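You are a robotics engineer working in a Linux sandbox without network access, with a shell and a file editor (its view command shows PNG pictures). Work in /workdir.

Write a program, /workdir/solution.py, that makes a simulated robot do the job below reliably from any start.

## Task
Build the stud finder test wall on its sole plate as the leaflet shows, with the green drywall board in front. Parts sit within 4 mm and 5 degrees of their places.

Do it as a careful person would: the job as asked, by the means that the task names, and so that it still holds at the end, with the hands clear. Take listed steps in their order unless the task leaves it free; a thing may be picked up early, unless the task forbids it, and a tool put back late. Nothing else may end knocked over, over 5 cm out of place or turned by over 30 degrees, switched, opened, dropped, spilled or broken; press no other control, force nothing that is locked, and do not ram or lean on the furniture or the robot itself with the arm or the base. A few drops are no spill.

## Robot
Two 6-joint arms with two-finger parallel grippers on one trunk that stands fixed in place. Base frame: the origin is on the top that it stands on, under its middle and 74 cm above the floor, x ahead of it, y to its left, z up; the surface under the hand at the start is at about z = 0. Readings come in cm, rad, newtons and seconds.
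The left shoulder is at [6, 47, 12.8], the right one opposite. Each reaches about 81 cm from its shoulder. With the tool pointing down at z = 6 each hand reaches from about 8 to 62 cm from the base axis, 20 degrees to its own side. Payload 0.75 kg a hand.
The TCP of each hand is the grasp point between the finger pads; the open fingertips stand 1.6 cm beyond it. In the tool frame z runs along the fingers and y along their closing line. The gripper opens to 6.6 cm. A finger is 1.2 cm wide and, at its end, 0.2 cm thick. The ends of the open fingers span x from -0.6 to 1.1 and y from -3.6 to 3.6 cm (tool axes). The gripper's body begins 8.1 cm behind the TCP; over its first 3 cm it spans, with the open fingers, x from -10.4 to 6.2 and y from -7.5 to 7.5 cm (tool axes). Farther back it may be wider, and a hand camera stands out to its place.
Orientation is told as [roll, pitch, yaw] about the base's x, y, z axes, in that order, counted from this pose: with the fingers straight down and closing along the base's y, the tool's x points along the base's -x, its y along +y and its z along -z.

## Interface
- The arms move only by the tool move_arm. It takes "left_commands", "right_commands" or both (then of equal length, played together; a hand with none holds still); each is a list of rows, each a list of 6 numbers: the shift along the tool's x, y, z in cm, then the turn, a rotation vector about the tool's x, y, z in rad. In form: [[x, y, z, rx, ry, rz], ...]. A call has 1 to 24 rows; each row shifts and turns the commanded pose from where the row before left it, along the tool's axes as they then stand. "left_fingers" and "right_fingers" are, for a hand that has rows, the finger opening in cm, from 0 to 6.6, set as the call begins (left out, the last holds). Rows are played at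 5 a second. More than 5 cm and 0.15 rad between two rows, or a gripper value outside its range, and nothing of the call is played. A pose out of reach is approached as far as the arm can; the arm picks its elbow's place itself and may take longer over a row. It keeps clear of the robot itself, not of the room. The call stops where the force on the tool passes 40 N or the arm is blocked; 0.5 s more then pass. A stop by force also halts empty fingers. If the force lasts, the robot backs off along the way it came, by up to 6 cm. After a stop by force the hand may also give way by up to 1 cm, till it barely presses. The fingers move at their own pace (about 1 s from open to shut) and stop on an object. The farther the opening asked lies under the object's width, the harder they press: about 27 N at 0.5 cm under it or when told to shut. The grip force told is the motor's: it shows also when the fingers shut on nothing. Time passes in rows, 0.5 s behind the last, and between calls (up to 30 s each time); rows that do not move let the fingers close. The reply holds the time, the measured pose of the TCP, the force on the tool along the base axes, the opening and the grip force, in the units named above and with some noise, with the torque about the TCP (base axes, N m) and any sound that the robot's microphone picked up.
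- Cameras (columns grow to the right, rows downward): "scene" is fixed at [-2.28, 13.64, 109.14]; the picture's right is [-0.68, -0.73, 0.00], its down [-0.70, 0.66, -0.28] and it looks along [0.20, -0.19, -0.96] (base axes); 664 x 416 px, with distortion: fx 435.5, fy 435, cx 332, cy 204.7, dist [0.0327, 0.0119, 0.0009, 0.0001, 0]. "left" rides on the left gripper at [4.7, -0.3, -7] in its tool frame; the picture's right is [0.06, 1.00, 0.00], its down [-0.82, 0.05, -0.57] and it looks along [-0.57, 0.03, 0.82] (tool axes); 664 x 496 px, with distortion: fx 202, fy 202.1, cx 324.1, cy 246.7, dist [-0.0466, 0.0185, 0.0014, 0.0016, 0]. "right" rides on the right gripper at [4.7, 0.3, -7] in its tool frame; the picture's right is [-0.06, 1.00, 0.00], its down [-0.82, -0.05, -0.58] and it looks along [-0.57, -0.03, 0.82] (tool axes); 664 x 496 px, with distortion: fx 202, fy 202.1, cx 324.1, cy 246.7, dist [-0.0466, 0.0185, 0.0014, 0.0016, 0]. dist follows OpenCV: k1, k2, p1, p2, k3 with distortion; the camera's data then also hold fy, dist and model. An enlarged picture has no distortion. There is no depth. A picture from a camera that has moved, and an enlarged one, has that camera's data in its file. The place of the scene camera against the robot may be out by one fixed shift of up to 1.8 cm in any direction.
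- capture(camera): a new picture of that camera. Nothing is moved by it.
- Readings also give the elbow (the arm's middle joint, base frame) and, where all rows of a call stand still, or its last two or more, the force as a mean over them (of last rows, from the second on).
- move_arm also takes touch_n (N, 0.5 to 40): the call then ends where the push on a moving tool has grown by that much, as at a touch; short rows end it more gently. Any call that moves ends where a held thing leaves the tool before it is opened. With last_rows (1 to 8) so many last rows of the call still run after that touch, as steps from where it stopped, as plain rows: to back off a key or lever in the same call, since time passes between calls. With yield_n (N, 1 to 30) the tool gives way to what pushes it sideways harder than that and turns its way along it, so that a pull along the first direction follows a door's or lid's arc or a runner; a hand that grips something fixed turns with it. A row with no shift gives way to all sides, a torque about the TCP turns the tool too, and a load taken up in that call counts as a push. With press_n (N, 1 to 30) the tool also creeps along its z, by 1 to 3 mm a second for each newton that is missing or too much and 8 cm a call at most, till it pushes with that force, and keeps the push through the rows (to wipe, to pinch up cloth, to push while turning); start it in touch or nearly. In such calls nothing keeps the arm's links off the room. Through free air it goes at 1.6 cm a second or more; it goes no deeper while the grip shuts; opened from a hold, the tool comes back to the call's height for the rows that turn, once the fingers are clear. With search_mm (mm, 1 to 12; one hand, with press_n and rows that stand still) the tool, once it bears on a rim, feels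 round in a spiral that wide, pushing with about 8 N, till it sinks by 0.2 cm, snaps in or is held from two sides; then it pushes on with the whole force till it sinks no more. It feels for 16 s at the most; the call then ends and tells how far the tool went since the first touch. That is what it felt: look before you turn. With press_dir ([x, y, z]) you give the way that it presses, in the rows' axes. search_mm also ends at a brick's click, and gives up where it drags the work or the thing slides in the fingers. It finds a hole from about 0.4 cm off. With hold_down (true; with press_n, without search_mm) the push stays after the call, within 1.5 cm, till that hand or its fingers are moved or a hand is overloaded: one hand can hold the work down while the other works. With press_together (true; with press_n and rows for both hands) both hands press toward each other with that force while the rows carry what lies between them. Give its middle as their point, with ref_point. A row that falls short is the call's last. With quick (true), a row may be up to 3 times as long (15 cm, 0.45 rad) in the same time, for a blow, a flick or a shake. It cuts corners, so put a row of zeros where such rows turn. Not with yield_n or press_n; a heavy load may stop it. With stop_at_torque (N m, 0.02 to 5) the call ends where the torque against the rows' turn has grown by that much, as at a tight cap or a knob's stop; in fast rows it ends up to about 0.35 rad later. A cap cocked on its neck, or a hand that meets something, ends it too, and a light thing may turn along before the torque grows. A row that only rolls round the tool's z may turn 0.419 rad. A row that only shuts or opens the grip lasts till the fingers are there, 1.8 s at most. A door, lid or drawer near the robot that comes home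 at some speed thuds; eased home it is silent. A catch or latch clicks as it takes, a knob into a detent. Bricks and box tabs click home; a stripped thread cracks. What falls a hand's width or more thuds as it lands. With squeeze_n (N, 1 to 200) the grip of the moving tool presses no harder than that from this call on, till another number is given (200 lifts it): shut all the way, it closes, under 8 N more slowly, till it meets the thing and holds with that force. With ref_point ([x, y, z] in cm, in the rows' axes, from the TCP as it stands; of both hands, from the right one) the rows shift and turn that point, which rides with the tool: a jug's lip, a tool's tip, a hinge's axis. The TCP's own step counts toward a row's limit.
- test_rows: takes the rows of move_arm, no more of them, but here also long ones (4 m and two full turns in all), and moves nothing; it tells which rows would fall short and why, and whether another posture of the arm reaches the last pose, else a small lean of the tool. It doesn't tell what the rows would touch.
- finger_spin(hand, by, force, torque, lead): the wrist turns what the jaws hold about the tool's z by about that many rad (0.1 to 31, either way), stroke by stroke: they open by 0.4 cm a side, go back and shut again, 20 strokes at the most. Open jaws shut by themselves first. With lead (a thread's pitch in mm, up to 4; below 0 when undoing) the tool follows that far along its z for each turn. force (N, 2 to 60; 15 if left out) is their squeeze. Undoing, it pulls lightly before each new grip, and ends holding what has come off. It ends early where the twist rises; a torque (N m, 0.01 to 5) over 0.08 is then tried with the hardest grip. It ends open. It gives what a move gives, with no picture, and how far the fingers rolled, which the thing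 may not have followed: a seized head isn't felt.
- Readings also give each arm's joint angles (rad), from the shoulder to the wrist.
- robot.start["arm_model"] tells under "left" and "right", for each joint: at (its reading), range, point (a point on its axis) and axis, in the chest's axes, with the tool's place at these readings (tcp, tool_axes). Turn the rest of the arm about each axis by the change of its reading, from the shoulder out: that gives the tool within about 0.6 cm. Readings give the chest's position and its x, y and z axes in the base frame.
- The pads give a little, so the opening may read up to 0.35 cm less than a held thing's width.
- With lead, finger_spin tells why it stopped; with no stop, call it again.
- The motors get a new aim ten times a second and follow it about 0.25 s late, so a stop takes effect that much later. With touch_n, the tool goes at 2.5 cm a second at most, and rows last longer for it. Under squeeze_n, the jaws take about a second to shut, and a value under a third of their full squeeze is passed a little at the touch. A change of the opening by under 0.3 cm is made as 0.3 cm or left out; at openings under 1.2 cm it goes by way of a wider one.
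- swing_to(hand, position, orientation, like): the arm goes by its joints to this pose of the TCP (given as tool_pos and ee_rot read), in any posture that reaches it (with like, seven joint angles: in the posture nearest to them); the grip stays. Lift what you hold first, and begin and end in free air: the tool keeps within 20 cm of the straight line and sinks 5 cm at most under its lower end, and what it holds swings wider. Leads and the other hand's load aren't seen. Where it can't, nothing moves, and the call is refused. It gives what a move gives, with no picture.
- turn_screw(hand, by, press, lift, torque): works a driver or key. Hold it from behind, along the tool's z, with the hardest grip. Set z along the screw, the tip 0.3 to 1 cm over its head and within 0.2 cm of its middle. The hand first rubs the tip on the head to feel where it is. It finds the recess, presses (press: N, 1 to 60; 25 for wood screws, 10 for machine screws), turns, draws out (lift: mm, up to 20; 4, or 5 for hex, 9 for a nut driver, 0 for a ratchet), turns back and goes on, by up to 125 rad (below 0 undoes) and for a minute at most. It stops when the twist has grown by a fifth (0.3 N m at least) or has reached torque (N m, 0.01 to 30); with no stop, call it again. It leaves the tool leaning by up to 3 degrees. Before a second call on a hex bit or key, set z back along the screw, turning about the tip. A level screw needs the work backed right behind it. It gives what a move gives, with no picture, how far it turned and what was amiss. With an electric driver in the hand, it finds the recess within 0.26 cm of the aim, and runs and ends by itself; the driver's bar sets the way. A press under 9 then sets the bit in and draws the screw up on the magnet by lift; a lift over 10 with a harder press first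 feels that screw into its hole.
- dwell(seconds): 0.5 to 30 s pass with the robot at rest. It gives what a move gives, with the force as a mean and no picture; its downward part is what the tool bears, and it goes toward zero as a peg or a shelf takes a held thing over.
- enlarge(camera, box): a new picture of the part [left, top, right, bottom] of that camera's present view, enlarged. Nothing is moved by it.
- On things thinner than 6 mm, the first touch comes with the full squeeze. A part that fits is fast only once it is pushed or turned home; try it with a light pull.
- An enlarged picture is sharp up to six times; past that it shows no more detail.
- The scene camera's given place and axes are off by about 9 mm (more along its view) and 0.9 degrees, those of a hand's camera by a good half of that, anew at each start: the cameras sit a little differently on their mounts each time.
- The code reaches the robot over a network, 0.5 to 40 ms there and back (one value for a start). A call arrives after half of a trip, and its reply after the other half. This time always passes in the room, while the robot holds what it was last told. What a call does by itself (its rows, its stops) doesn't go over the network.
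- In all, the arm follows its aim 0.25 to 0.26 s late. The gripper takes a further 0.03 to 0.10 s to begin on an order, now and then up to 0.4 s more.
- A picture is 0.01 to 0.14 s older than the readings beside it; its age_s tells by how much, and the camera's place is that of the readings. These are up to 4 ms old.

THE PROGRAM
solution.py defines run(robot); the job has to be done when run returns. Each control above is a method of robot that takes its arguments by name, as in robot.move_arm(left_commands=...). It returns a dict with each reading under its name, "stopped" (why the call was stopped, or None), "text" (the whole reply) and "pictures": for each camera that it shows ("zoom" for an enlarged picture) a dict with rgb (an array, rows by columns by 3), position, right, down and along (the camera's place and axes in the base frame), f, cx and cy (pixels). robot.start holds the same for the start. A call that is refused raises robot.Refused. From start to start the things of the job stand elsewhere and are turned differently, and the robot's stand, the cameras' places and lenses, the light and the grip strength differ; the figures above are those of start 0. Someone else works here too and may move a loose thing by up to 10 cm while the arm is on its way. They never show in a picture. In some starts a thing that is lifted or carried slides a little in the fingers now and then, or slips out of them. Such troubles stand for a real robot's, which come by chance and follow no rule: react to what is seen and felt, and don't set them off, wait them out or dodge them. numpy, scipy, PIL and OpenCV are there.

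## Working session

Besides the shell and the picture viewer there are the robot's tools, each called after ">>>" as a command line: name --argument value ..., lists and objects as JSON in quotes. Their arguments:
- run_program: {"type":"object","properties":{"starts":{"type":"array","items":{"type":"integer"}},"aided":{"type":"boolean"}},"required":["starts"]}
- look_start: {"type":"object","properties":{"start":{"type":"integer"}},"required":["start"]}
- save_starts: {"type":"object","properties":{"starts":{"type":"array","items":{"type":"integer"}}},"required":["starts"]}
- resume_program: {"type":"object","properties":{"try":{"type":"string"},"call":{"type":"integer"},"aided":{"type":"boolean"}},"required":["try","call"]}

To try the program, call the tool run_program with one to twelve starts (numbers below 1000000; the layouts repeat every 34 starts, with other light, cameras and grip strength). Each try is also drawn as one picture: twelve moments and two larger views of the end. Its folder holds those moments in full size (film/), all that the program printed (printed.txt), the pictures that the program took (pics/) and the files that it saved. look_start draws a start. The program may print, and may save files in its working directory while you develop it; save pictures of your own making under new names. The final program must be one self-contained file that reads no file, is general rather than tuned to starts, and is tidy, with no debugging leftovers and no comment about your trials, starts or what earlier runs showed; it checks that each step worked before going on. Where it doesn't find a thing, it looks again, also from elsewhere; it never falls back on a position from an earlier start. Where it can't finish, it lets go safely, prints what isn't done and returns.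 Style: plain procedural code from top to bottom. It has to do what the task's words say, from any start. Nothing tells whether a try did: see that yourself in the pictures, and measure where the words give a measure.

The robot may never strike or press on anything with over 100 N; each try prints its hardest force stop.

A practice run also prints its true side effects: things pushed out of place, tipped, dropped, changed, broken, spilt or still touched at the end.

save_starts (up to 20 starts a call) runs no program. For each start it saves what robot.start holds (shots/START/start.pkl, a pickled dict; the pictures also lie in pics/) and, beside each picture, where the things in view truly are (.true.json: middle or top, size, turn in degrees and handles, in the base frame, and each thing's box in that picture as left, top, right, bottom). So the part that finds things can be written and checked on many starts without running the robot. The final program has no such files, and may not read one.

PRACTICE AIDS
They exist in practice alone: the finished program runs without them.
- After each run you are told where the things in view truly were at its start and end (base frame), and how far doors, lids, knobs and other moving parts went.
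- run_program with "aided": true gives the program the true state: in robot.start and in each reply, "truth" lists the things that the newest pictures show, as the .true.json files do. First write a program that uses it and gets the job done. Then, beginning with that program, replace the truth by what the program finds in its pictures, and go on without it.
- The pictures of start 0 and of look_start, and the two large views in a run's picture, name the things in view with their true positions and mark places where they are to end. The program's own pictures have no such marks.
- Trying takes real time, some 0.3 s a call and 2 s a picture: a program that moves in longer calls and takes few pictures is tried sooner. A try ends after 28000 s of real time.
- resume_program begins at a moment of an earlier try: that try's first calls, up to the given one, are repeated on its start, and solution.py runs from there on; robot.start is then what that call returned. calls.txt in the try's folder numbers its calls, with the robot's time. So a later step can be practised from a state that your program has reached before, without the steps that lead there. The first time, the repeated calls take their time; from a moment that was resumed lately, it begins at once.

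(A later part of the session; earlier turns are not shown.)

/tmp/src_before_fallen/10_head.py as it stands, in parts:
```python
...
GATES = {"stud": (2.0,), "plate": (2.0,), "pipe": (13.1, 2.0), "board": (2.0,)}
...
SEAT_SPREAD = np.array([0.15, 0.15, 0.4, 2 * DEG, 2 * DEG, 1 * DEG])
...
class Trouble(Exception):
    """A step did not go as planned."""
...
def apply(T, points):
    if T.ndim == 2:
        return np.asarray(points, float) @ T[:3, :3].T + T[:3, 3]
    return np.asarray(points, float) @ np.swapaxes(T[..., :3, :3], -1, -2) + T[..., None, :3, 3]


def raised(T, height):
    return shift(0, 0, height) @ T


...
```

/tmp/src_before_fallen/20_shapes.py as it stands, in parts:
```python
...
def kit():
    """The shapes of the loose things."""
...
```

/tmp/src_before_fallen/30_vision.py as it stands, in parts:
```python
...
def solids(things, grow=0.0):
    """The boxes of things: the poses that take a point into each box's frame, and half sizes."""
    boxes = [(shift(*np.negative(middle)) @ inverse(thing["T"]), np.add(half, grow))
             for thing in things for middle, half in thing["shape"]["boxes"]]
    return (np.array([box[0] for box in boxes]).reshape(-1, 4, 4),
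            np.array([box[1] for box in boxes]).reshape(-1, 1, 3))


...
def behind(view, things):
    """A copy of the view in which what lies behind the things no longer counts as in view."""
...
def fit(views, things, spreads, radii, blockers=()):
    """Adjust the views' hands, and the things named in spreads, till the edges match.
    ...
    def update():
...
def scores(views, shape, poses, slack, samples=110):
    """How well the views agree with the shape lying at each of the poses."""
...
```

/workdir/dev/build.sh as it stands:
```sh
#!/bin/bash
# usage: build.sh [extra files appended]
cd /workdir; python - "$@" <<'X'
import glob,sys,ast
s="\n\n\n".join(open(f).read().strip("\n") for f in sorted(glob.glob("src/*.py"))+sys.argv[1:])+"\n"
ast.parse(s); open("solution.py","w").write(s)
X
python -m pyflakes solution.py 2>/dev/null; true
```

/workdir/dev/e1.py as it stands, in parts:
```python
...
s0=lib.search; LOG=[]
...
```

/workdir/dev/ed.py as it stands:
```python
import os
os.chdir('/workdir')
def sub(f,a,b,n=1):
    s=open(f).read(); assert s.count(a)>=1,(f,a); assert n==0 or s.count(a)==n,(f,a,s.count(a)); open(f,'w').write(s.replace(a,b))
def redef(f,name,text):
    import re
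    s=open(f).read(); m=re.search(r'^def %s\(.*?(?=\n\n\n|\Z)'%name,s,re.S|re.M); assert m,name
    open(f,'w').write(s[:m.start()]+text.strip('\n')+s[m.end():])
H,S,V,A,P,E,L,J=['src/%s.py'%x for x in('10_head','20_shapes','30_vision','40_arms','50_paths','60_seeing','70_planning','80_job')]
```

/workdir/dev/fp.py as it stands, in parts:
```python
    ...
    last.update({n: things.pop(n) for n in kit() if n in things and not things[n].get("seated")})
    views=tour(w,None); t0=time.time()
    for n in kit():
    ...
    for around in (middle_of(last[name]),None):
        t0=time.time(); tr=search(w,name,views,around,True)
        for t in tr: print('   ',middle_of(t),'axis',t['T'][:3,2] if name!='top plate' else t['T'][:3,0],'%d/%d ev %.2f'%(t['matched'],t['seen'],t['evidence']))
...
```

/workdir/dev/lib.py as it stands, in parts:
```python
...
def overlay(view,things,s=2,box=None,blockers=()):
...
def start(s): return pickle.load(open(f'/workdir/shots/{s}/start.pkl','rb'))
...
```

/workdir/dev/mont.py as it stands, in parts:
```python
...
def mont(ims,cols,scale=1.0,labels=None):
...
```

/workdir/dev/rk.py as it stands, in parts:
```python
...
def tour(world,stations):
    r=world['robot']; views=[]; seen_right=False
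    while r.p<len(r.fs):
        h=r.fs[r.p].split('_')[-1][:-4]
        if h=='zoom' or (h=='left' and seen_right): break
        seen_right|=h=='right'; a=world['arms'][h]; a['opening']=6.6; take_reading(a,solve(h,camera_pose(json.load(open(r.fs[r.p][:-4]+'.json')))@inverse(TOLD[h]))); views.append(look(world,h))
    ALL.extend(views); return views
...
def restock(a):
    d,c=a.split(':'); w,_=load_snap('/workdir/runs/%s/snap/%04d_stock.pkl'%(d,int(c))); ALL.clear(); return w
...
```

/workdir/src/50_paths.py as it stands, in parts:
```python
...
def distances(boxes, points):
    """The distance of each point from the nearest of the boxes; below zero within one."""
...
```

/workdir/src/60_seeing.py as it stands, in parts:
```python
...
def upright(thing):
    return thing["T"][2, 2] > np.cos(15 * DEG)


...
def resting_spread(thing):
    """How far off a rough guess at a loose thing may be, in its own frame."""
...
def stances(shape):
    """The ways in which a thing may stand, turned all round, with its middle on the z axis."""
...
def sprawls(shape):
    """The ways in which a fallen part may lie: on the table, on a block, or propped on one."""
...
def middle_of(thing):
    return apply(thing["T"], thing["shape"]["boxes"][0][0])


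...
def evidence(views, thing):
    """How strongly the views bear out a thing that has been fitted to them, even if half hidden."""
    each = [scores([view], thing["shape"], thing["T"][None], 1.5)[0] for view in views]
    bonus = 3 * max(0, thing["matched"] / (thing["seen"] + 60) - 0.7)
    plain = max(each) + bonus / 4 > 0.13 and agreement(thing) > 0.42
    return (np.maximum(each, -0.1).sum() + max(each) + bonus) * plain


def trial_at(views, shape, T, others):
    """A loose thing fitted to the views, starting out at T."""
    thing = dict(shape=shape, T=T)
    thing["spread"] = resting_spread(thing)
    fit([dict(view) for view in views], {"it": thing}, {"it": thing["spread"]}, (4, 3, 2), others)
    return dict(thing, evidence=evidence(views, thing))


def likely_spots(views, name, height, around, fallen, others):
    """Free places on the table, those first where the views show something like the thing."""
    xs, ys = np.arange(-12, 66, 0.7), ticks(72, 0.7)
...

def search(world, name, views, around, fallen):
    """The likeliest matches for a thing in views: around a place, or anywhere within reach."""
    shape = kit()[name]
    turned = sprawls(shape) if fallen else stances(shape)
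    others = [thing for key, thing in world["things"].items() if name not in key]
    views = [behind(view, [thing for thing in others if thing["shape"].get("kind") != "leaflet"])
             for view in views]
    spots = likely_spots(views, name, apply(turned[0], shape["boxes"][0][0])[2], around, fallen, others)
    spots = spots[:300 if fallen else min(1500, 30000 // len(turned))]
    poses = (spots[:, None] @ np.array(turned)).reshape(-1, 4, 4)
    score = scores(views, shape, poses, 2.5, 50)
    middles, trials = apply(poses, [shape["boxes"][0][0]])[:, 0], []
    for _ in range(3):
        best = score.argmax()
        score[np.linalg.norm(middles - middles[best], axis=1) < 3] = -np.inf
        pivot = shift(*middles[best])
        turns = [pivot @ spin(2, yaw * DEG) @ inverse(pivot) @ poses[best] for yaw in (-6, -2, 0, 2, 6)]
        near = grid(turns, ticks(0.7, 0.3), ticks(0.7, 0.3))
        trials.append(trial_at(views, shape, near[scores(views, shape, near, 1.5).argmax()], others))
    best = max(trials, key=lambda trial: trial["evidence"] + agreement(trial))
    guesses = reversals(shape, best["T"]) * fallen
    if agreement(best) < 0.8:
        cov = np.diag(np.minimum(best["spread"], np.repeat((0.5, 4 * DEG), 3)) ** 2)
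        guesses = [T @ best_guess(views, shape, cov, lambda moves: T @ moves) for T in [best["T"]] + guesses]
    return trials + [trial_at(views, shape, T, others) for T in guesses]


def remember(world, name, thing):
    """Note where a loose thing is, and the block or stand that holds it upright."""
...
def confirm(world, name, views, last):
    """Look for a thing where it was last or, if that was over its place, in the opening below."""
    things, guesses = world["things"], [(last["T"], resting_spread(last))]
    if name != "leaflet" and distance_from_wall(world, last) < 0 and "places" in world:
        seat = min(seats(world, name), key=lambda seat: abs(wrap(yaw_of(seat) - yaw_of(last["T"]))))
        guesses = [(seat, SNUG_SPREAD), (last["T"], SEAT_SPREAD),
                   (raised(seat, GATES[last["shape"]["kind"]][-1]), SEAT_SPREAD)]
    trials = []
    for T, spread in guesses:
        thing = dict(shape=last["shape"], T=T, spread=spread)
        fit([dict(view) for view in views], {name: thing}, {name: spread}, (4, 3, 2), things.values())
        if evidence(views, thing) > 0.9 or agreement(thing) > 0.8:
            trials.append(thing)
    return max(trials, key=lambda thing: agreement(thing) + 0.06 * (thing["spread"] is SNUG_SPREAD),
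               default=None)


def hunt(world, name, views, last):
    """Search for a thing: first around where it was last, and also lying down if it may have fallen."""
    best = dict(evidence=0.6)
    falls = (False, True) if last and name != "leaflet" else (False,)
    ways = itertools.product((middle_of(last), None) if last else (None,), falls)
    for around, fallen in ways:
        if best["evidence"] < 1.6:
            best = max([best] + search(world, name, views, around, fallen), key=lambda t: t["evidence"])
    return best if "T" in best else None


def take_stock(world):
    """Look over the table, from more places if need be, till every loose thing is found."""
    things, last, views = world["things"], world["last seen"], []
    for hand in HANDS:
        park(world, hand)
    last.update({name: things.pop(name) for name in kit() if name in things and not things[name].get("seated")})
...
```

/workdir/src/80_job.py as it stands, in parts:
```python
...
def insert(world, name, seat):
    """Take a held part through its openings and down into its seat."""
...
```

View /tmp/m1.png

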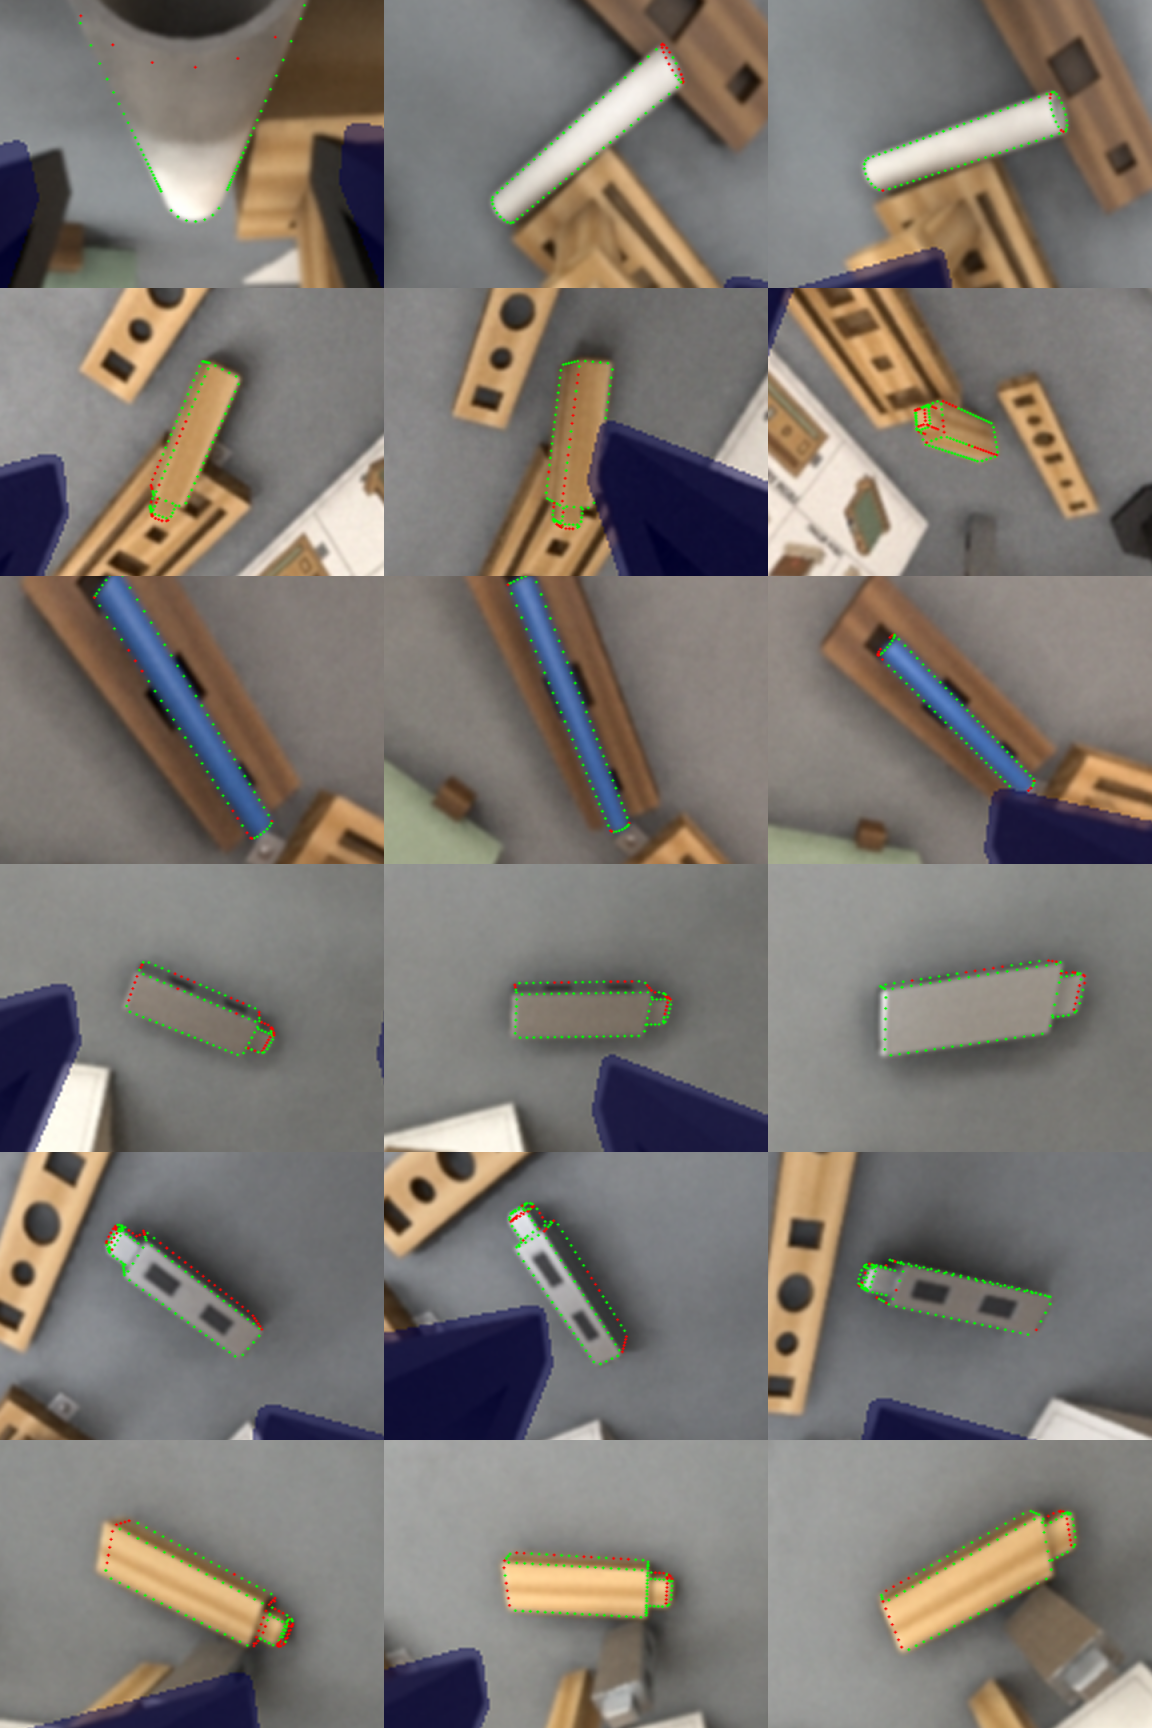

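```bash
cd /workdir/dev && cat > tmp_a.py <<'X'
from rk import *
ims=[]
for a in ['020_start20:51','020_start20:308','020_start20:368']:
    w=restock(a); things,last=w['things'],w['last seen']
    last.update({n: things.pop(n) for n in kit() if n in things and not things[n].get("seated")})
    views=tour(w,None)[:10]; name='plywood board'
    for n in kit():
        if n==name: break
        if n in things: continue
        t=confirm(w,n,views,last[n])
        if t and n!='leaflet':
            fit(views,{n:t},{n:t['spread']},(4,3,2),things.values())
            for v in views: v['prior'],v['cov']=v['T'],v['fitted']
        if t: remember(w,n,t)
    t=dict(shape=last[name]['shape'],T=last[name]['T']); V=[dict(v) for v in views]
    fit(V,{name:t},{name:resting_spread(t)},(4,3,2),things.values())
    print(a,middle_of(last[name]),middle_of(t),t['matched'],t['seen'],evidence(views,t),evidence(V,t),np.array([scores([v],t['shape'],t['T'][None],1.5)[0] for v in views]))
    if not ims: ims=[overlay(v,[t],1,None,list(things.values())) for v in V]
cv2.imwrite('/tmp/m1.png',mont(ims,4,.6))
X
python tmp_a.py; grep STOCK ../runs/020_start20/log.txt | grep -o "'plywood board': ([^)]*)"
```

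```text
020_start20:51 [ 42.02 -31.45   7.28] [ 41.98 -31.39   7.26] 766 952 0.6149934236497688 0.6205305265800166 [-0.01  0.04  0.    0.    0.    0.01 -0.01  0.2   0.03 -0.01]
020_start20:308 [ 42.   -31.43   7.26] [ 42.   -31.44   7.25] 770 954 0.6418533788123252 0.6625225988277318 [ 0.    0.05  0.    0.    0.    0.01 -0.03  0.21  0.03 -0.01]
020_start20:368 [ 42.   -31.44   7.25] [ 42.01 -31.43   7.24] 764 952 0.6084121178953427 0.6081569671748656 [ 0.02  0.04  0.    0.    0.    0.   -0.02  0.19  0.03 -0.01]
'plywood board': (42.0, -31.4, 7.3, 1.1)
'plywood board': (41.9, -31.4, 7.3, 0.0)
'plywood board': (42.0, -31.4, 7.2, 0.0)
'plywood board': (42.0, -31.4, 7.3, 1.2)
'plywood board': (42.0, -31.4, 7.2, 0.0)
'plywood board': (42.0, -31.4, 7.3, 1.1)
'plywood board': (42.0, -31.4, 7.2, 1.2)
'plywood board': (42.0, -31.4, 7.2, 1.2)
'plywood board': (42.0, -31.4, 7.2, 0.0)
```

View /tmp/m1.png

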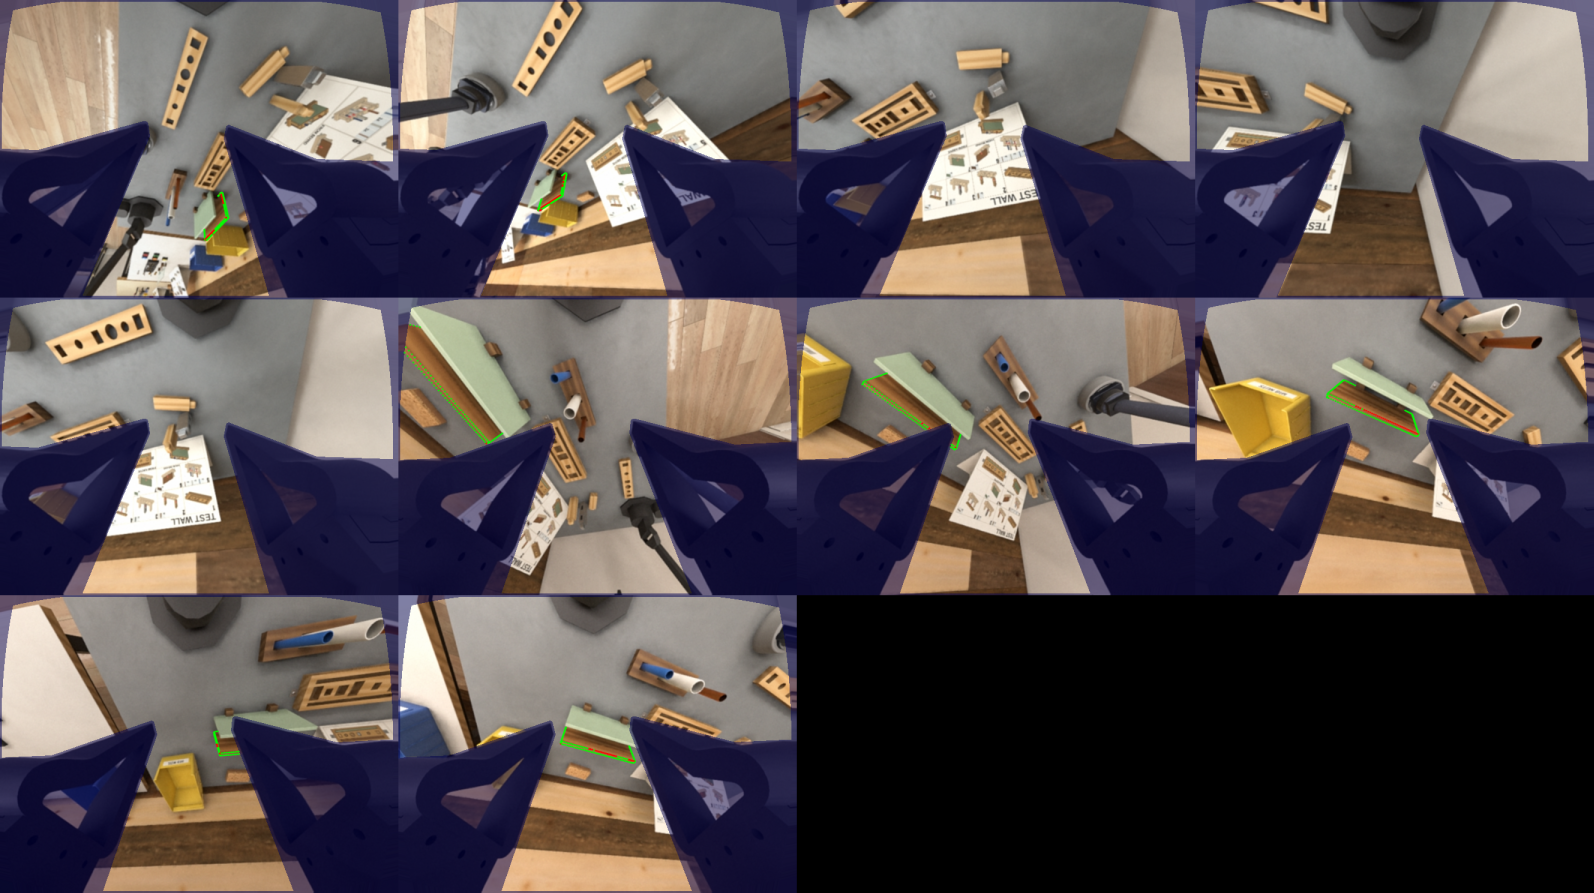

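```bash
cd /workdir && python - <<'X'
import sys; sys.path.insert(0,'dev')
from ed import *
sub(E,'''def search(world, name, views, around, fallen):
    """The likeliest matches for a thing in views: around a place, or anywhere within reach."""
    shape = kit()[name]
    turned = sprawls(shape) if fallen else stances(shape)
    others = [thing for key, thing in world["things"].items() if name not in key]
    views = [behind(view, [thing for thing in others if thing["shape"].get("kind") != "leaflet"])
             for view in views]
''','''def search(views, name, around, fallen, others):
    """The likeliest matches for a thing in views: around a place, or anywhere within reach."""
    shape = kit()[name]
    turned = sprawls(shape) if fallen else stances(shape)
''')
redef(E,'hunt','''
def hunt(world, name, views, last):
    """Search for a thing: first around where it was last, and also lying down if it may have fallen."""
    others = [thing for key, thing in world["things"].items() if name not in key]
    screens = [thing for thing in others if thing["shape"].get("kind") != "leaflet"]
    views = [behind(view, screens) for view in views]
    trials = [trial_at(views, last["shape"], last["T"], others)] if last else []
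    falls = (False, True) if last and name != "leaflet" else (False,)
    for around, fallen in itertools.product((middle_of(last), None) if last else (None,), falls):
        trials += [trial for trial in search(views, name, around, fallen, others)
                   if trial["evidence"] > 0.9 or not fallen]
        best = max(trials, key=lambda trial: trial["evidence"])
        if best["evidence"] > 1.6 and (upright(best) or fallen):
            break
    return best if best["evidence"] > 0.6 else None
''')
sub(E,'''                   (raised(seat, GATES[last["shape"]["kind"]][-1]), SEAT_SPREAD)]
''','''                   (raised(seat, GATES[last["shape"]["kind"]][-1]), SEAT_SPREAD)]
    elif name in world["failures"]:
        return None
''')
sub('dev/fp.py',"t0=time.time(); tr=search(w,name,views,around,True)","t0=time.time(); others=[o for k,o in things.items() if name not in k]; tr=search([behind(v,[o for o in others if o['shape'].get('kind')!='leaflet']) for v in views],name,around,True,others)")
sub('dev/fp.py',"views=tour(w,None);","views=tour(w,None)[:10];")
X
cat > dev/ts.py <<'X'
# replay whole stock-takings (first round only): ts.py run:call ...
from rk import *
import rk
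_t=rk.tour
for a in sys.argv[1:]:
    w=restock(a); n=[0]
    def once(world,st):
        n[0]+=1
        if n[0]>1: raise Trouble('more')
        return _t(world,st)[:10]
    lib.tour=once; lib.park=lambda *a:None; t0=time.time()
    try: lib.take_stock(w)
    except Trouble: pass
    print(a,'%.0fs'%(time.time()-t0),'missing',[k for k in kit() if k not in w['things']],{k:(middle_of(t).round(1).tolist(),round(float(t['T'][2,2]),2),round(float(t['evidence']),1)) for k,t in w['things'].items() if 'evidence' in t and not t.get('seated')},flush=True)
X
cd dev; (python ts.py 020_start15:97 020_start15:373 020_start17:100 020_start17:287 020_start17:522 020_start19:154 020_start19:581 020_start19:969 020_start19:1102 > /tmp/o1 2>&1 &  python ts.py 020_start20:51 020_start20:223 020_start20:308 020_start20:368 020_start21:125 020_start22:57 020_start22:322 020_start22:587 > /tmp/o2 2>&1; wait); cat /tmp/o1 /tmp/o2
```

```text
020_start15:97 56s missing [] {'pine stud 2': ([22.3, 24.7, 5.7], 1.0, 2.6), 'white pipe': ([49.8, 17.4, 1.2], 0.0, 1.7)}
020_start15:373 19s missing [] {'white pipe': ([23.4, -23.8, 2.9], -0.21, 3.2)}
020_start17:100 9s missing [] {'pine stud 2': ([33.0, 34.9, 5.7], 1.0, 2.6)}
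020_start17:287 11s missing [] {'copper pipe': ([10.9, -20.4, 8.5], 1.0, 2.2)}
020_start17:522 10s missing [] {'blue conduit': ([19.1, -31.3, 8.5], 0.99, 2.8)}
020_start19:154 23s missing [] {'steel stud': ([31.2, 26.9, 1.9], 0.0, 1.9)}
020_start19:581 23s missing [] {'steel stud': ([30.5, 26.7, 1.9], -0.0, 1.9)}
020_start19:969 5s missing [] {}
020_start19:1102 7s missing [] {'white pipe': ([14.5, -24.2, 8.5], 1.0, 2.4)}
020_start20:51 43s missing [] {'plywood board': ([42.0, -31.4, 7.2], 1.0, 1.2), 'pine stud 1': ([39.6, 27.3, 5.6], 1.0, 1.7)}
020_start20:223 26s missing [] {'steel stud': ([37.8, 45.1, 1.3], -0.0, 1.9)}
020_start20:308 23s missing [] {'steel stud': ([37.8, 45.1, 1.3], -0.02, 1.8)}
020_start20:368 51s missing [] {'plywood board': ([42.0, -31.4, 7.3], 1.0, 1.1), 'steel stud': ([37.8, 45.1, 1.3], 0.0, 2.0)}
020_start21:125 22s missing [] {'pine stud 1': ([27.8, 14.2, 4.0], 0.39, 1.9)}
020_start22:57 47s missing [] {'pine stud 2': ([41.1, 12.0, 5.7], 1.0, 1.4)}
020_start22:322 10s missing [] {'copper pipe': ([28.8, -23.3, 8.5], 1.0, 2.8)}
020_start22:587 17s missing [] {'blue conduit': ([27.3, -28.0, 3.8], -0.0, 2.7)}
```

```bash
cd /workdir/dev && cat > tmp_a.py <<'X'
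from rk import *
import rk
_t=rk.tour; _s=lib.search; _c=lib.confirm; _tr=lib.trial_at; _e=lib.evidence
def search(views,name,around,fallen,others):
    r=_s(views,name,around,fallen,others); print('  search',name,around,fallen,[(middle_of(t).round(1).tolist(),'%d/%d %.2f'%(t['matched'],t['seen'],t['evidence'])) for t in r]); return r
def confirm(w,name,views,last):
    E=[]
    def ev(v,t): E.append((t['matched'],t['seen'],round(float(_e(v,t)),2))); return _e(v,t)
    lib.evidence=ev; r=_c(w,name,views,last); lib.evidence=_e; print(' confirm',name,middle_of(last),E,r is not None); return r
lib.search=search; lib.confirm=confirm
for a in sys.argv[1:]:
    w=restock(a); n=[0]
    def once(world,st):
        n[0]+=1
        if n[0]>1: raise Trouble('more')
        return _t(world,st)[:10]
    lib.tour=once; lib.park=lambda *a:None; t0=time.time()
    try: lib.take_stock(w)
    except Trouble: pass
X
python tmp_a.py 020_start15:97 > /tmp/o1 & python tmp_a.py 020_start20:51 020_start22:57 > /tmp/o2; wait; cat /tmp/o1 /tmp/o2 | cut -c1-330
```

```text
 confirm leaflet [55.65  2.6   1.12] [(np.int64(281), 370, 1.59)] True
 confirm top plate [ 3.45 22.59  0.89] [(np.int64(726), 795, 1.69)] True
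 confirm drywall board [ 37.43 -38.92   7.32] [(np.int64(900), 1009, 2.14)] True
 confirm plywood board [ 42.98 -41.64   7.23] [(np.int64(796), 907, 1.03)] True
 confirm pine stud 2 [22.41 24.63 18.45] [] False
 confirm copper pipe [ 12.79 -19.41   8.45] [(np.int64(193), 345, 1.56)] True
 confirm blue conduit [ 15.28 -32.02   8.49] [(np.int64(319), 418, 1.72)] True
 confirm white pipe [ 13.12 -25.79   8.5 ] [(np.int64(221), 329, 0.63)] False
 confirm steel stud [35.59 29.83  5.64] [(np.int64(640), 855, 2.29)] True
  search pine stud 2 [22.41 24.63 18.45] False [([22.3, 24.7, 5.7], '742/896 2.63'), ([22.4, 21.1, 5.7], '308/931 -0.00'), ([9.9, 37.5, 5.7], '72/262 -0.00')]
  search white pipe [ 13.12 -25.79   8.5 ] False [([13.7, -25.8, 8.5], '248/386 1.08'), ([12.7, -37.0, 8.5], '57/213 0.00'), ([3.4, -38.2, 8.5], '52/102 0.00'), ([13.7, -25.7, 8.5], '256/382 1.08')]
  search white pipe [ 13.12 -25.79   8.5 ] True [([17.6, -21.4, 1.2], '187/571 0.00'), ([18.1, -23.9, 1.2], '166/545 0.00'), ([18.6, -27.0, 1.2], '157/563 0.00'), ([17.6, -21.5, 1.2], '174/558 0.00')]
  search white pipe None False [([13.7, -25.8, 8.5], '243/383 1.10'), ([23.7, 31.5, 8.5], '113/585 0.00'), ([46.9, 5.6, 8.5], '94/239 0.00'), ([13.7, -25.6, 8.5], '255/379 1.13')]
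  search white pipe None True [([49.7, 17.4, 1.2], '226/294 1.63'), ([46.2, 15.8, 2.9], '163/445 0.00'), ([45.9, 13.3, 3.2], '139/409 0.00'), ([49.8, 17.4, 1.2], '223/283 1.66')]
 confirm leaflet [55.22 15.91  1.12] [(np.int64(311), 367, 0.72)] True
 confirm top plate [ 9.91 21.27  0.91] [(np.int64(1100), 1343, 2.4)] True
 confirm drywall board [ 35.99 -31.21   7.3 ] [(np.int64(1069), 1127, 2.39)] True
 confirm plywood board [ 42.02 -31.45   7.28] [(np.int64(766), 952, 0.61)] False
 confirm pine stud 1 [26.07 21.27 18.26] [] False
 confirm pine stud 2 [39.73 27.28  5.67] [(np.int64(619), 805, 1.57)] True
 confirm copper pipe [ 18.32 -14.26   8.5 ] [(np.int64(370), 486, 1.92)] True
 confirm blue conduit [ 18.23 -27.16   8.51] [(np.int64(345), 438, 2.33)] True
 confirm white pipe [ 18.22 -20.66   8.46] [(np.int64(401), 476, 2.13)] True
 confirm steel stud [36.3  33.39  5.65] [(np.int64(594), 814, 1.11)] True
  search plywood board [ 42.02 -31.45   7.28] False [([42.0, -31.4, 7.3], '803/1012 1.15'), ([39.1, -31.6, 7.3], '329/798 0.00'), ([42.5, -34.6, 7.3], '505/1003 0.00'), ([42.0, -31.4, 7.3], '811/1011 1.16')]
  search plywood board [ 42.02 -31.45   7.28] True [([41.5, -31.2, 0.4], '364/850 0.00'), ([42.4, -34.8, 2.7], '226/898 -0.00'), ([43.3, -34.9, 0.4], '231/869 -0.00'), ([41.4, -31.0, 0.4], '335/842 0.00')]
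  search plywood board None False [([42.0, -31.4, 7.3], '807/1012 1.17'), ([42.5, -34.4, 7.3], '510/1007 0.00'), ([42.1, -27.5, 7.3], '475/974 0.00'), ([42.0, -31.4, 7.3], '810/1011 1.16')]
  search plywood board None True [([41.4, -32.0, 0.4], '366/870 0.00'), ([41.7, -35.8, 0.4], '291/872 -0.00'), ([42.2, -32.8, 3.4], '405/1133 -0.00'), ([41.3, -31.3, 0.4], '364/851 0.00')]
  search pine stud 1 [26.07 21.27 18.26] False [([39.1, 25.3, 5.6], '182/477 -0.00'), ([39.8, 28.2, 5.6], '223/486 0.11'), ([27.8, 8.4, 5.6], '251/796 -0.00'), ([39.6, 27.2, 5.6], '196/282 1.69')]
 confirm leaflet [55.68  6.41  1.21] [(np.int64(281), 390, 1.15)] True
 confirm top plate [12.59 25.75  0.88] [(np.int64(1207), 1242, 3.46)] True
 confirm drywall board [ 41.85 -37.03   7.32] [(np.int64(981), 1024, 2.27)] True
 confirm plywood board [ 47.9  -36.41   7.31] [(np.int64(700), 856, 0.46)] True
 confirm pine stud 1 [25.8  16.04  5.68] [(np.int64(716), 893, 2.33)] True
 confirm pine stud 2 [40.09 12.27 10.07] [] False
 confirm copper pipe [ 29.   -23.3    8.46] [(np.int64(387), 522, 2.09)] True
 confirm blue conduit [ 24.37 -35.53   8.49] [(np.int64(376), 491, 2.79)] True
 confirm white pipe [ 26.67 -29.47   8.48] [(np.int64(451), 525, 3.36)] True
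 confirm steel stud [39.87 25.34  5.65] [(np.int64(554), 716, 1.88)] True
  search pine stud 2 [40.09 12.27 10.07] False [([41.1, 12.0, 5.7], '416/524 1.37'), ([27.8, -0.4, 5.6], '263/737 0.00'), ([27.6, 3.2, 5.6], '282/755 0.00'), ([41.1, 12.0, 5.7], '420/524 1.39')]
  search pine stud 2 [40.09 12.27 10.07] True [([30.0, -0.2, 4.3], '269/660 0.00'), ([26.7, 3.8, 1.9], '221/557 0.00'), ([30.2, 5.9, 2.9], '215/420 0.00'), ([30.1, 3.6, 3.4], '192/345 0.00'), ([30.1, 5.2, 3.3], '297/671 0.00'), ([30.3, 7.4, 2.4], '267/595 0.00')]
  search pine stud 2 None False [([41.1, 12.0, 5.7], '417/524 1.37'), ([27.2, -2.3, 5.7], '311/759 0.00'), ([25.7, 14.5, 5.7], '196/529 0.00'), ([41.1, 12.0, 5.7], '414/524 1.35')]
  search pine stud 2 None True [([26.8, 2.0, 1.9], '214/561 0.00'), ([30.0, 0.8, 4.3], '285/656 0.00'), ([27.7, -9.0, 3.3], '167/404 0.00'), ([30.0, -0.0, 4.3], '251/658 0.00'), ([30.0, 1.2, 4.3], '279/688 0.00'), ([30.0, 1.6, 4.3], '310/689 0.00')]
```

```bash
cd /workdir && python - <<'X'
import sys; sys.path.insert(0,'dev')
from ed import *
sub(E,'''        if best["evidence"] > 1.6 and (upright(best) or fallen):
''','''        if best["evidence"] > (1.6 if name in world["failures"] else 0.9):
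''')
redef(E,'trial_at','''
def trial_at(views, shape, T, others):
    """A loose thing fitted to the views, starting out at T; it cannot be where another thing is."""
    thing, (middle, half) = dict(shape=shape, T=T), shape["boxes"][0]
    thing["spread"] = resting_spread(thing)
    fit([dict(view) for view in views], {"it": thing}, {"it": thing["spread"]}, (4, 3, 2), others)
    core = apply(thing["T"], middle + np.outer((-0.8, 0, 0.8), np.multiply(half, np.equal(half, max(half)))))
    free = distances(solids([other for other in others if "kind" in other["shape"]]), core).min() > 0.2
    return dict(thing, evidence=evidence(views, thing) * free)
''')
X
cd dev; (python ts.py 020_start15:97 020_start15:373 020_start19:154  020_start21:125 > /tmp/o1 2>&1 &  python ts.py 020_start20:51 020_start20:223 020_start22:587 > /tmp/o2 2>&1; wait); cat /tmp/o1 /tmp/o2; cat e1.py mk2.py
```

```text
020_start15:97 15s missing [] {'pine stud 2': ([22.3, 24.7, 5.7], 1.0, 2.6), 'white pipe': ([14.0, -25.7, 8.5], 1.0, 1.1)}
020_start15:373 19s missing [] {'white pipe': ([23.4, -23.8, 2.9], -0.21, 3.2)}
020_start19:154 26s missing [] {'steel stud': ([31.2, 26.9, 1.9], 0.0, 1.9)}
020_start21:125 25s missing [] {'pine stud 1': ([27.8, 14.2, 4.0], 0.39, 1.9)}
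020_start20:51 32s missing [] {'plywood board': ([42.0, -31.4, 7.2], 1.0, 1.2), 'pine stud 1': ([30.0, 31.2, 1.3], 0.0, 2.0)}
020_start20:223 26s missing [] {'steel stud': ([37.8, 45.1, 1.3], -0.0, 1.9)}
020_start22:587 20s missing [] {'blue conduit': ([27.3, -28.0, 3.8], -0.0, 2.7)}
# first-round stock-taking on all runs: evidence of true and false trials
from rk import *
import rk,re
rk.lib.ROUNDS=ROUNDS[:1]; lib.park=lambda *a:None
s0=lib.search; LOG=[]
def search(world,name,*a):
    r=s0(world,name,*a); LOG.append((name,r)); return r
lib.search=search
for d in [x for p in sys.argv[1:] for x in sorted(glob.glob('/workdir/runs/'+p))]:
    S=int(re.search(r'start(\d+)',d)[1]); fs=sorted(glob.glob(d+'/snap/*stock.pkl'))
    if not fs: continue
    w,_=load_snap(fs[0]); w['robot'].p=2; w.setdefault('last seen',{}); LOG.clear(); ALL.clear(); t0=time.time()
    if 'sole plate' in w['things']: continue
    lib.take_stock(w); tt=true_things(S); off=w['things']['sole plate']['T']@inverse(tt['sole plate']['T']); out=[]
    for name,trials in LOG:
        cands=[middle_of(dict(t,T=off@t['T'])) for n,t in tt.items() if n.rstrip(' 12')==name.rstrip(' 12')]
        if not cands: out.append('%s ?'%name[:3]); continue
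        dist=[min(np.linalg.norm(middle_of(t)-c) for c in cands) for t in trials]
        good=max([(t['evidence'],x,agreement(t)) for t,x in zip(trials,dist) if x<3.5],default=(0,9,0)); bad=max([t['evidence'] for t,x in zip(trials,dist) if x>=3.5],default=0)
        out.append('%s %.1f%s%s'%(name[:3],good[0],'!' if good[0]<.9 else '','(F%.1f)'%bad if bad>.3 and name!='pine stud 1' else ''))
    print(d.split('/')[-1],' '.join(out),'%.0fs'%(time.time()-t0),flush=True)
# fallen parts on the kinematic mock: mk2.py seed count [kinds]
import lib,os,sys
from lib import *
src=open('/workdir/dev/mk1.py').read().split('for S in map')[0]; exec(src)
seed,count=int(sys.argv[1]),int(sys.argv[2]); kinds=sys.argv[3:] or ['stud','pipe']
class Done(Exception): pass
for k in range(seed,seed+count):
    rng=np.random.default_rng(k); S=int(rng.integers(34)); r=M(S)
    w={"robot":lib.Spy(r),"arms":{h:new_arm(h) for h in HANDS},"things":{},"last seen":{},"origins":{},"failures":{}}
    note(w,r.start)
    for h,a in w['arms'].items():
        lib.swing(w,h,a['q']+(0,-.22,.06,0,.06,0)); lib.park(w,h); calibrate_mount(w,h)
    take_stock(w); w['places']=places(w); names=list(w['places'])
    name=rng.choice([n for n in names if kit()[n]['kind'] in kinds]); name=str(name)
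    for n in names[:names.index(name)]: w['things'][n].update(T=seats(w,n)[0],seated=True)
    t=w['things'][name]; st=stances(t['shape'],True); a=middle_of(t)[:2]; b=seats(w,name)[0][:2,3]
    boxes=solids([x for n,x in w['things'].items() if n!=name]+room(w)[1:])
    while True:
        p=a+(b-a)*rng.choice([0,0,rng.random()])+rng.normal(size=2)*7; T=shift(*p,0)@st[rng.integers(len(st))]
        if distances(boxes,apply(T,surface(t['shape']['boxes'],1))).min()>.3: break
    t['T']=T; t0=time.time(); n0=[]
    c0=lib.choose
    def ch(world,name):
        m=c0(world,name); n0.append('%s%d%s'%(m[0][0],round(np.degrees(np.arccos(-m[1][2,2]))),'' if m[3] else 'R')); return m
    lib.choose=ch
    try:
        for _ in range(3):
            if not lib.sits(w,name): lib.move_part(w,name)
        res='ok' if lib.sits(w,name) else 'not seated'
    except Trouble as e: res='FAIL '+str(e)
    lib.choose=c0
    print(k,'S',S,name,'at',np.round(p),'dir %.0f'%(np.arctan2(T[1,2],T[0,2])/DEG),n0,res,'%.0fs'%(time.time()-t0),flush=True)
```

```bash
cd /workdir && python - <<'X'
import sys; sys.path.insert(0,'dev')
from ed import *
sub(E,'''    core = apply(thing["T"], middle + np.outer((-0.8, 0, 0.8), np.multiply(half, np.equal(half, max(half)))))
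''','''    along = np.where(np.equal(half, max(half)), half, 0) * (not upright(thing))
    core = apply(thing["T"], middle + np.outer((-0.8, 0, 0.8), along))
''')
sub('dev/e1.py','''def search(world,name,*a):
    r=s0(world,name,*a)''','''def search(views,name,*a):
    r=s0(views,name,*a)''')
sub('dev/mk2.py',"st=stances(t['shape'],True)","st=[T for T in sprawls(t['shape']) if rng.random()<.5 and abs(T[2,:3]).max()<.999 or apply(T,t['shape']['boxes'][0][0])[2]<2]")
X
cat dev/mk1.py dev/mock.py | head -80; cd dev; (timeout 560 python e1.py '019*' '020_start2*' > /tmp/o1 2>&1 & timeout 560 python mk2.py 100 14 stud pipe plate > /tmp/o2 2>&1; wait); cat /tmp/o1 /tmp/o2
```

```text
# whole program on the kinematic mock with perfect sight
import lib,os,sys
from lib import *
from mock import Mock
os.makedirs('/tmp/mk',exist_ok=True); os.chdir('/tmp/mk')
def take_stock(world):
    if 'sole plate' in world['things']: raise RuntimeError('restock')
    tt=true_things(S); world['things']['sole plate']=tt.pop('sole plate')
    if 'leaflet' not in tt: tt['leaflet']=dict(shape=leaflet_shape(),T=flat(55,SOLES[S][1]+8,0,-90*DEG))
    for n,t in tt.items(): remember(world,n,t)
def sight(world,hand,name,reach):
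    world['things'][name].update(matched=0,seen=0); return True
def watch(world,name,hands=HANDS,afresh=False):
    for n in(name,'sole plate'): world['things'][n].update(matched=0,seen=0)
def calibrate_mount(world,hand):
    arm=world['arms'][hand]; st=world['robot'].start
    arm['picture']=st['pictures'][arm['hand']]; arm['mount']=inverse(read_tool(st,arm['hand']))@camera_pose(arm['picture'])
_pick=lib.pick
def pick(world,name,hand,hold):
    lib.W=width_in(world['things'][name]['shape'],hold)-.08; return _pick(world,name,hand,hold)
class M(Mock):
    def move_arm(s,**k):
        for h in HANDS:
            if k.get(h+'_fingers')==0: k[h+'_fingers']=lib.W
        return Mock.move_arm(s,**k)
for f in(take_stock,sight,watch,calibrate_mount,pick): setattr(lib,f.__name__,f)
exec(compile(open('/workdir/dev/debug.py').read().replace('"log.txt"','"log%d.txt"%os.getpid()'),'debug','exec'),lib.__dict__); lib.snapshot=lambda *a:None
for S in map(int,sys.argv[1:]):
    r=M(S); t=time.time(); lib.run(r); print(S,'calls',r.calls,'rows',r.rows,'%.0fs'%(time.time()-t),flush=True)
# kinematic stand-in for the robot, for checking plans offline
from lib import *
class Mock:
    class Refused(Exception): pass
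    def __init__(s,n):
        s.start=start(n%34); s.T={h:read_tool(s.start,h) for h in HANDS}; s.o={h:6.6 for h in HANDS}; s.q={h:solve(h,s.T[h]) for h in HANDS}; s.calls=0; s.rows=0; s.width={}
    def follow(s,h):
        q=solve(h,s.T[h]); q=q+droop(q); s.q[h]=np.clip(s.q[h],q-friction(q)*1.1,q+friction(q)*1.1)
    def reply(s):
        s.calls+=1; r=dict(stopped=None,text='')
        for h in HANDS:
            s.follow(h); T=links(h,s.q[h])[2]
            r[h+'_tool_pos']=T[:3,3]; r[h+'_ee_rot']=Rotation.from_matrix((T@DOWN)[:3,:3]).as_euler('xyz'); r[h+'_opening']=max(s.o[h],s.width.get(h,0)); r[h+'_wrist_force']=[0,0,0]
        return r
    def swing_to(s,hand,position,orientation,like=None):
        s.T[hand]=pose(Rotation.from_euler('xyz',orientation).as_matrix(),position)@DOWN; return s.reply()
    def move_arm(s,**k):
        for h in HANDS:
            rows=k.get(h+'_commands',[]); assert len(rows)<=24; s.rows+=len(rows)
            for r in rows:
                assert np.linalg.norm(r[:3])<=5 and np.linalg.norm(r[3:])<=.15,r
                s.T[h]=s.T[h]@twist(np.array(r)); s.follow(h)
            if h+'_fingers' in k: s.o[h]=k[h+'_fingers']
        return s.reply()
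    def test_rows(s,**k): return dict(text='every row is in reach')
    def capture(s,camera): return dict(pictures=s.start['pictures'])
019_start1 lea 1.6(F0.4) top 4.0(F0.8) dry 2.3 ply 1.1 pin 2.7 pin 1.6 cop 2.5 blu 1.0 whi 2.0 ste 2.2 52s
019_start10 lea 2.5 top 3.3 dry 2.3 ply 1.5 pin 3.5 pin 3.2 cop 1.7 blu 2.8 whi 2.1 ste 2.0 69s
019_start13 lea 1.7 top 3.7(F1.1) dry 2.2 ply 1.4 pin 2.8 pin 2.6 cop 2.2 blu 2.7 whi 2.6 ste 2.2 53s
019_start5 lea 1.5 top 2.6 dry 2.3 ply 1.7 pin 2.1 pin 1.8 cop 2.0 blu 1.4 whi 2.0 ste 1.6 57s
019_start6 lea 1.4 top 4.6(F0.6) dry 1.8 ply 1.6 pin 2.4 pin 1.5 cop 2.1 blu 1.2 whi 1.9 ste 1.5 53s
019_start8 lea 1.5(F0.4) top 3.8(F0.8) dry 2.2 ply 1.6 pin 2.6 pin 2.1 cop 1.6 blu 2.6 whi 2.1 ste 2.3 52s
020_start20 lea 1.6 top 3.4(F0.6) dry 2.5 ply 1.1 pin 2.6 pin 1.9 cop 1.8 blu 2.4 whi 2.9 ste 1.9 54s
020_start21 lea 1.6 top 4.6(F1.2) dry 2.3 ply 1.7 pin 2.0 pin 1.6 cop 2.8 blu 2.1 whi 2.4 ste 1.9 54s
020_start22 lea 1.5 top 3.7 dry 2.3(F0.8) ply 1.1 pin 2.0 pin 1.7 cop 2.3 blu 2.9 whi 3.6 ste 1.8 56s
Traceback (most recent call last):
  File "/workdir/dev/mk2.py", line 12, in <module>
    lib.swing(w,h,a['q']+(0,-.22,.06,0,.06,0)); lib.park(w,h); calibrate_mount(w,h)
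    ~~~~~~~~~^^^^^^^^^^^^^^^^^^^^^^^^^^^^^^^^^
  File "/workdir/src/40_arms.py", line 185, in swing
    note(world, reply)
    ~~~~^^^^^^^^^^^^^^
  File "/workdir/src/40_arms.py", line 138, in note
    arm.update(opening=reply[hand + "_opening"], posture=list(reply[hand + "_joint angles"]))
                                                              ~~~~~^^^^^^^^^^^^^^^^^^^^^^^^
KeyError: 'left_joint angles'
```

```bash
cd /workdir && sed -i "s/r\[h+'_wrist_force'\]=\[0,0,0\]/r[h+'_wrist_force']=[0,0,0]; r[h+'_joint angles']=[0]*7/" dev/mock.py && cd dev; (timeout 560 python mk2.py 100 14 stud pipe plate > /tmp/o1 2>&1 & timeout 560 python mk2.py 200 14 stud pipe plate > /tmp/o2 2>&1; wait); cat /tmp/o1 /tmp/o2; python -c "
import pickle; s=pickle.load(open('/workdir/shots/0/start.pkl','rb')); print(type(s['left_joint angles']), type(s['left_joint angles'][0]))"
```

```text
100 S 26 white pipe at [  0. -23.] dir -96 ['r72'] ok 6s
101 S 10 blue conduit at [ 25. -31.] dir 42 ['r84'] ok 10s
102 S 15 pine stud 1 at [14.  9.] dir 80 ['l48'] ok 4s
103 S 18 steel stud at [50. 25.] dir -160 ['l60R', 'r0'] ok 5s
104 S 23 white pipe at [ 16. -22.] dir 108 ['r72'] ok 8s
105 S 9 copper pipe at [ 20. -12.] dir -72 ['l36'] ok 19s
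106 S 18 blue conduit at [ 23. -60.] dir 36 ['r12'] ok 8s
107 S 3 copper pipe at [  3. -27.] dir 96 ['r72'] ok 8s
108 S 0 white pipe at [ 26. -23.] dir 114 ['r24'] ok 7s
109 S 18 top plate at [10. 28.] dir -126 ['l0R', 'r0'] ok 4s
110 S 20 blue conduit at [ 16. -10.] dir -174 ['r84'] ok 7s
111 S 16 pine stud 1 at [29. 54.] dir -120 ['l96'] ok 3s
112 S 6 pine stud 2 at [44. 14.] dir -120 ['r72R', 'r0'] ok 3s
113 S 9 pine stud 2 at [19. 24.] dir -110 ['r60'] ok 2s
200 S 1 copper pipe at [11. -7.] dir 114 ['r72'] ok 30s
201 S 10 blue conduit at [ 42. -19.] dir -144 ['r84'] ok 9s
202 S 6 steel stud at [41. 34.] dir 160 ['l72'] ok 4s
203 S 10 white pipe at [ 17. -10.] dir 120 ['r48'] ok 7s
204 S 25 top plate at [21. 20.] dir 0 ['l0'] ok 2s
205 S 18 blue conduit at [ 34. -55.] dir 114 ['r24'] ok 7s
206 S 18 blue conduit at [ 35. -61.] dir 6 ['r24'] ok 13s
207 S 3 pine stud 1 at [35. 37.] dir -70 ['l132R', 'l36'] ok 5s
208 S 30 blue conduit at [ 13. -30.] dir 174 ['r36'] ok 6s
209 S 23 pine stud 2 at [32. 21.] dir 150 ['l84'] ok 4s
210 S 9 white pipe at [ 11. -15.] dir 24 ['r24'] ok 7s
211 S 5 top plate at [-7. 21.] dir 150 ['l10'] ok 3s
212 S 0 copper pipe at [ 6. -9.] dir 174 ['r36'] ok 18s
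213 S 5 copper pipe at [  7. -14.] dir 90 ['r96R', 'r36'] ok 14s
<class 'list'> <class 'float'>
```

```bash
cd /workdir && dev/build.sh dev/debug.py
```

```text
(no output)
```

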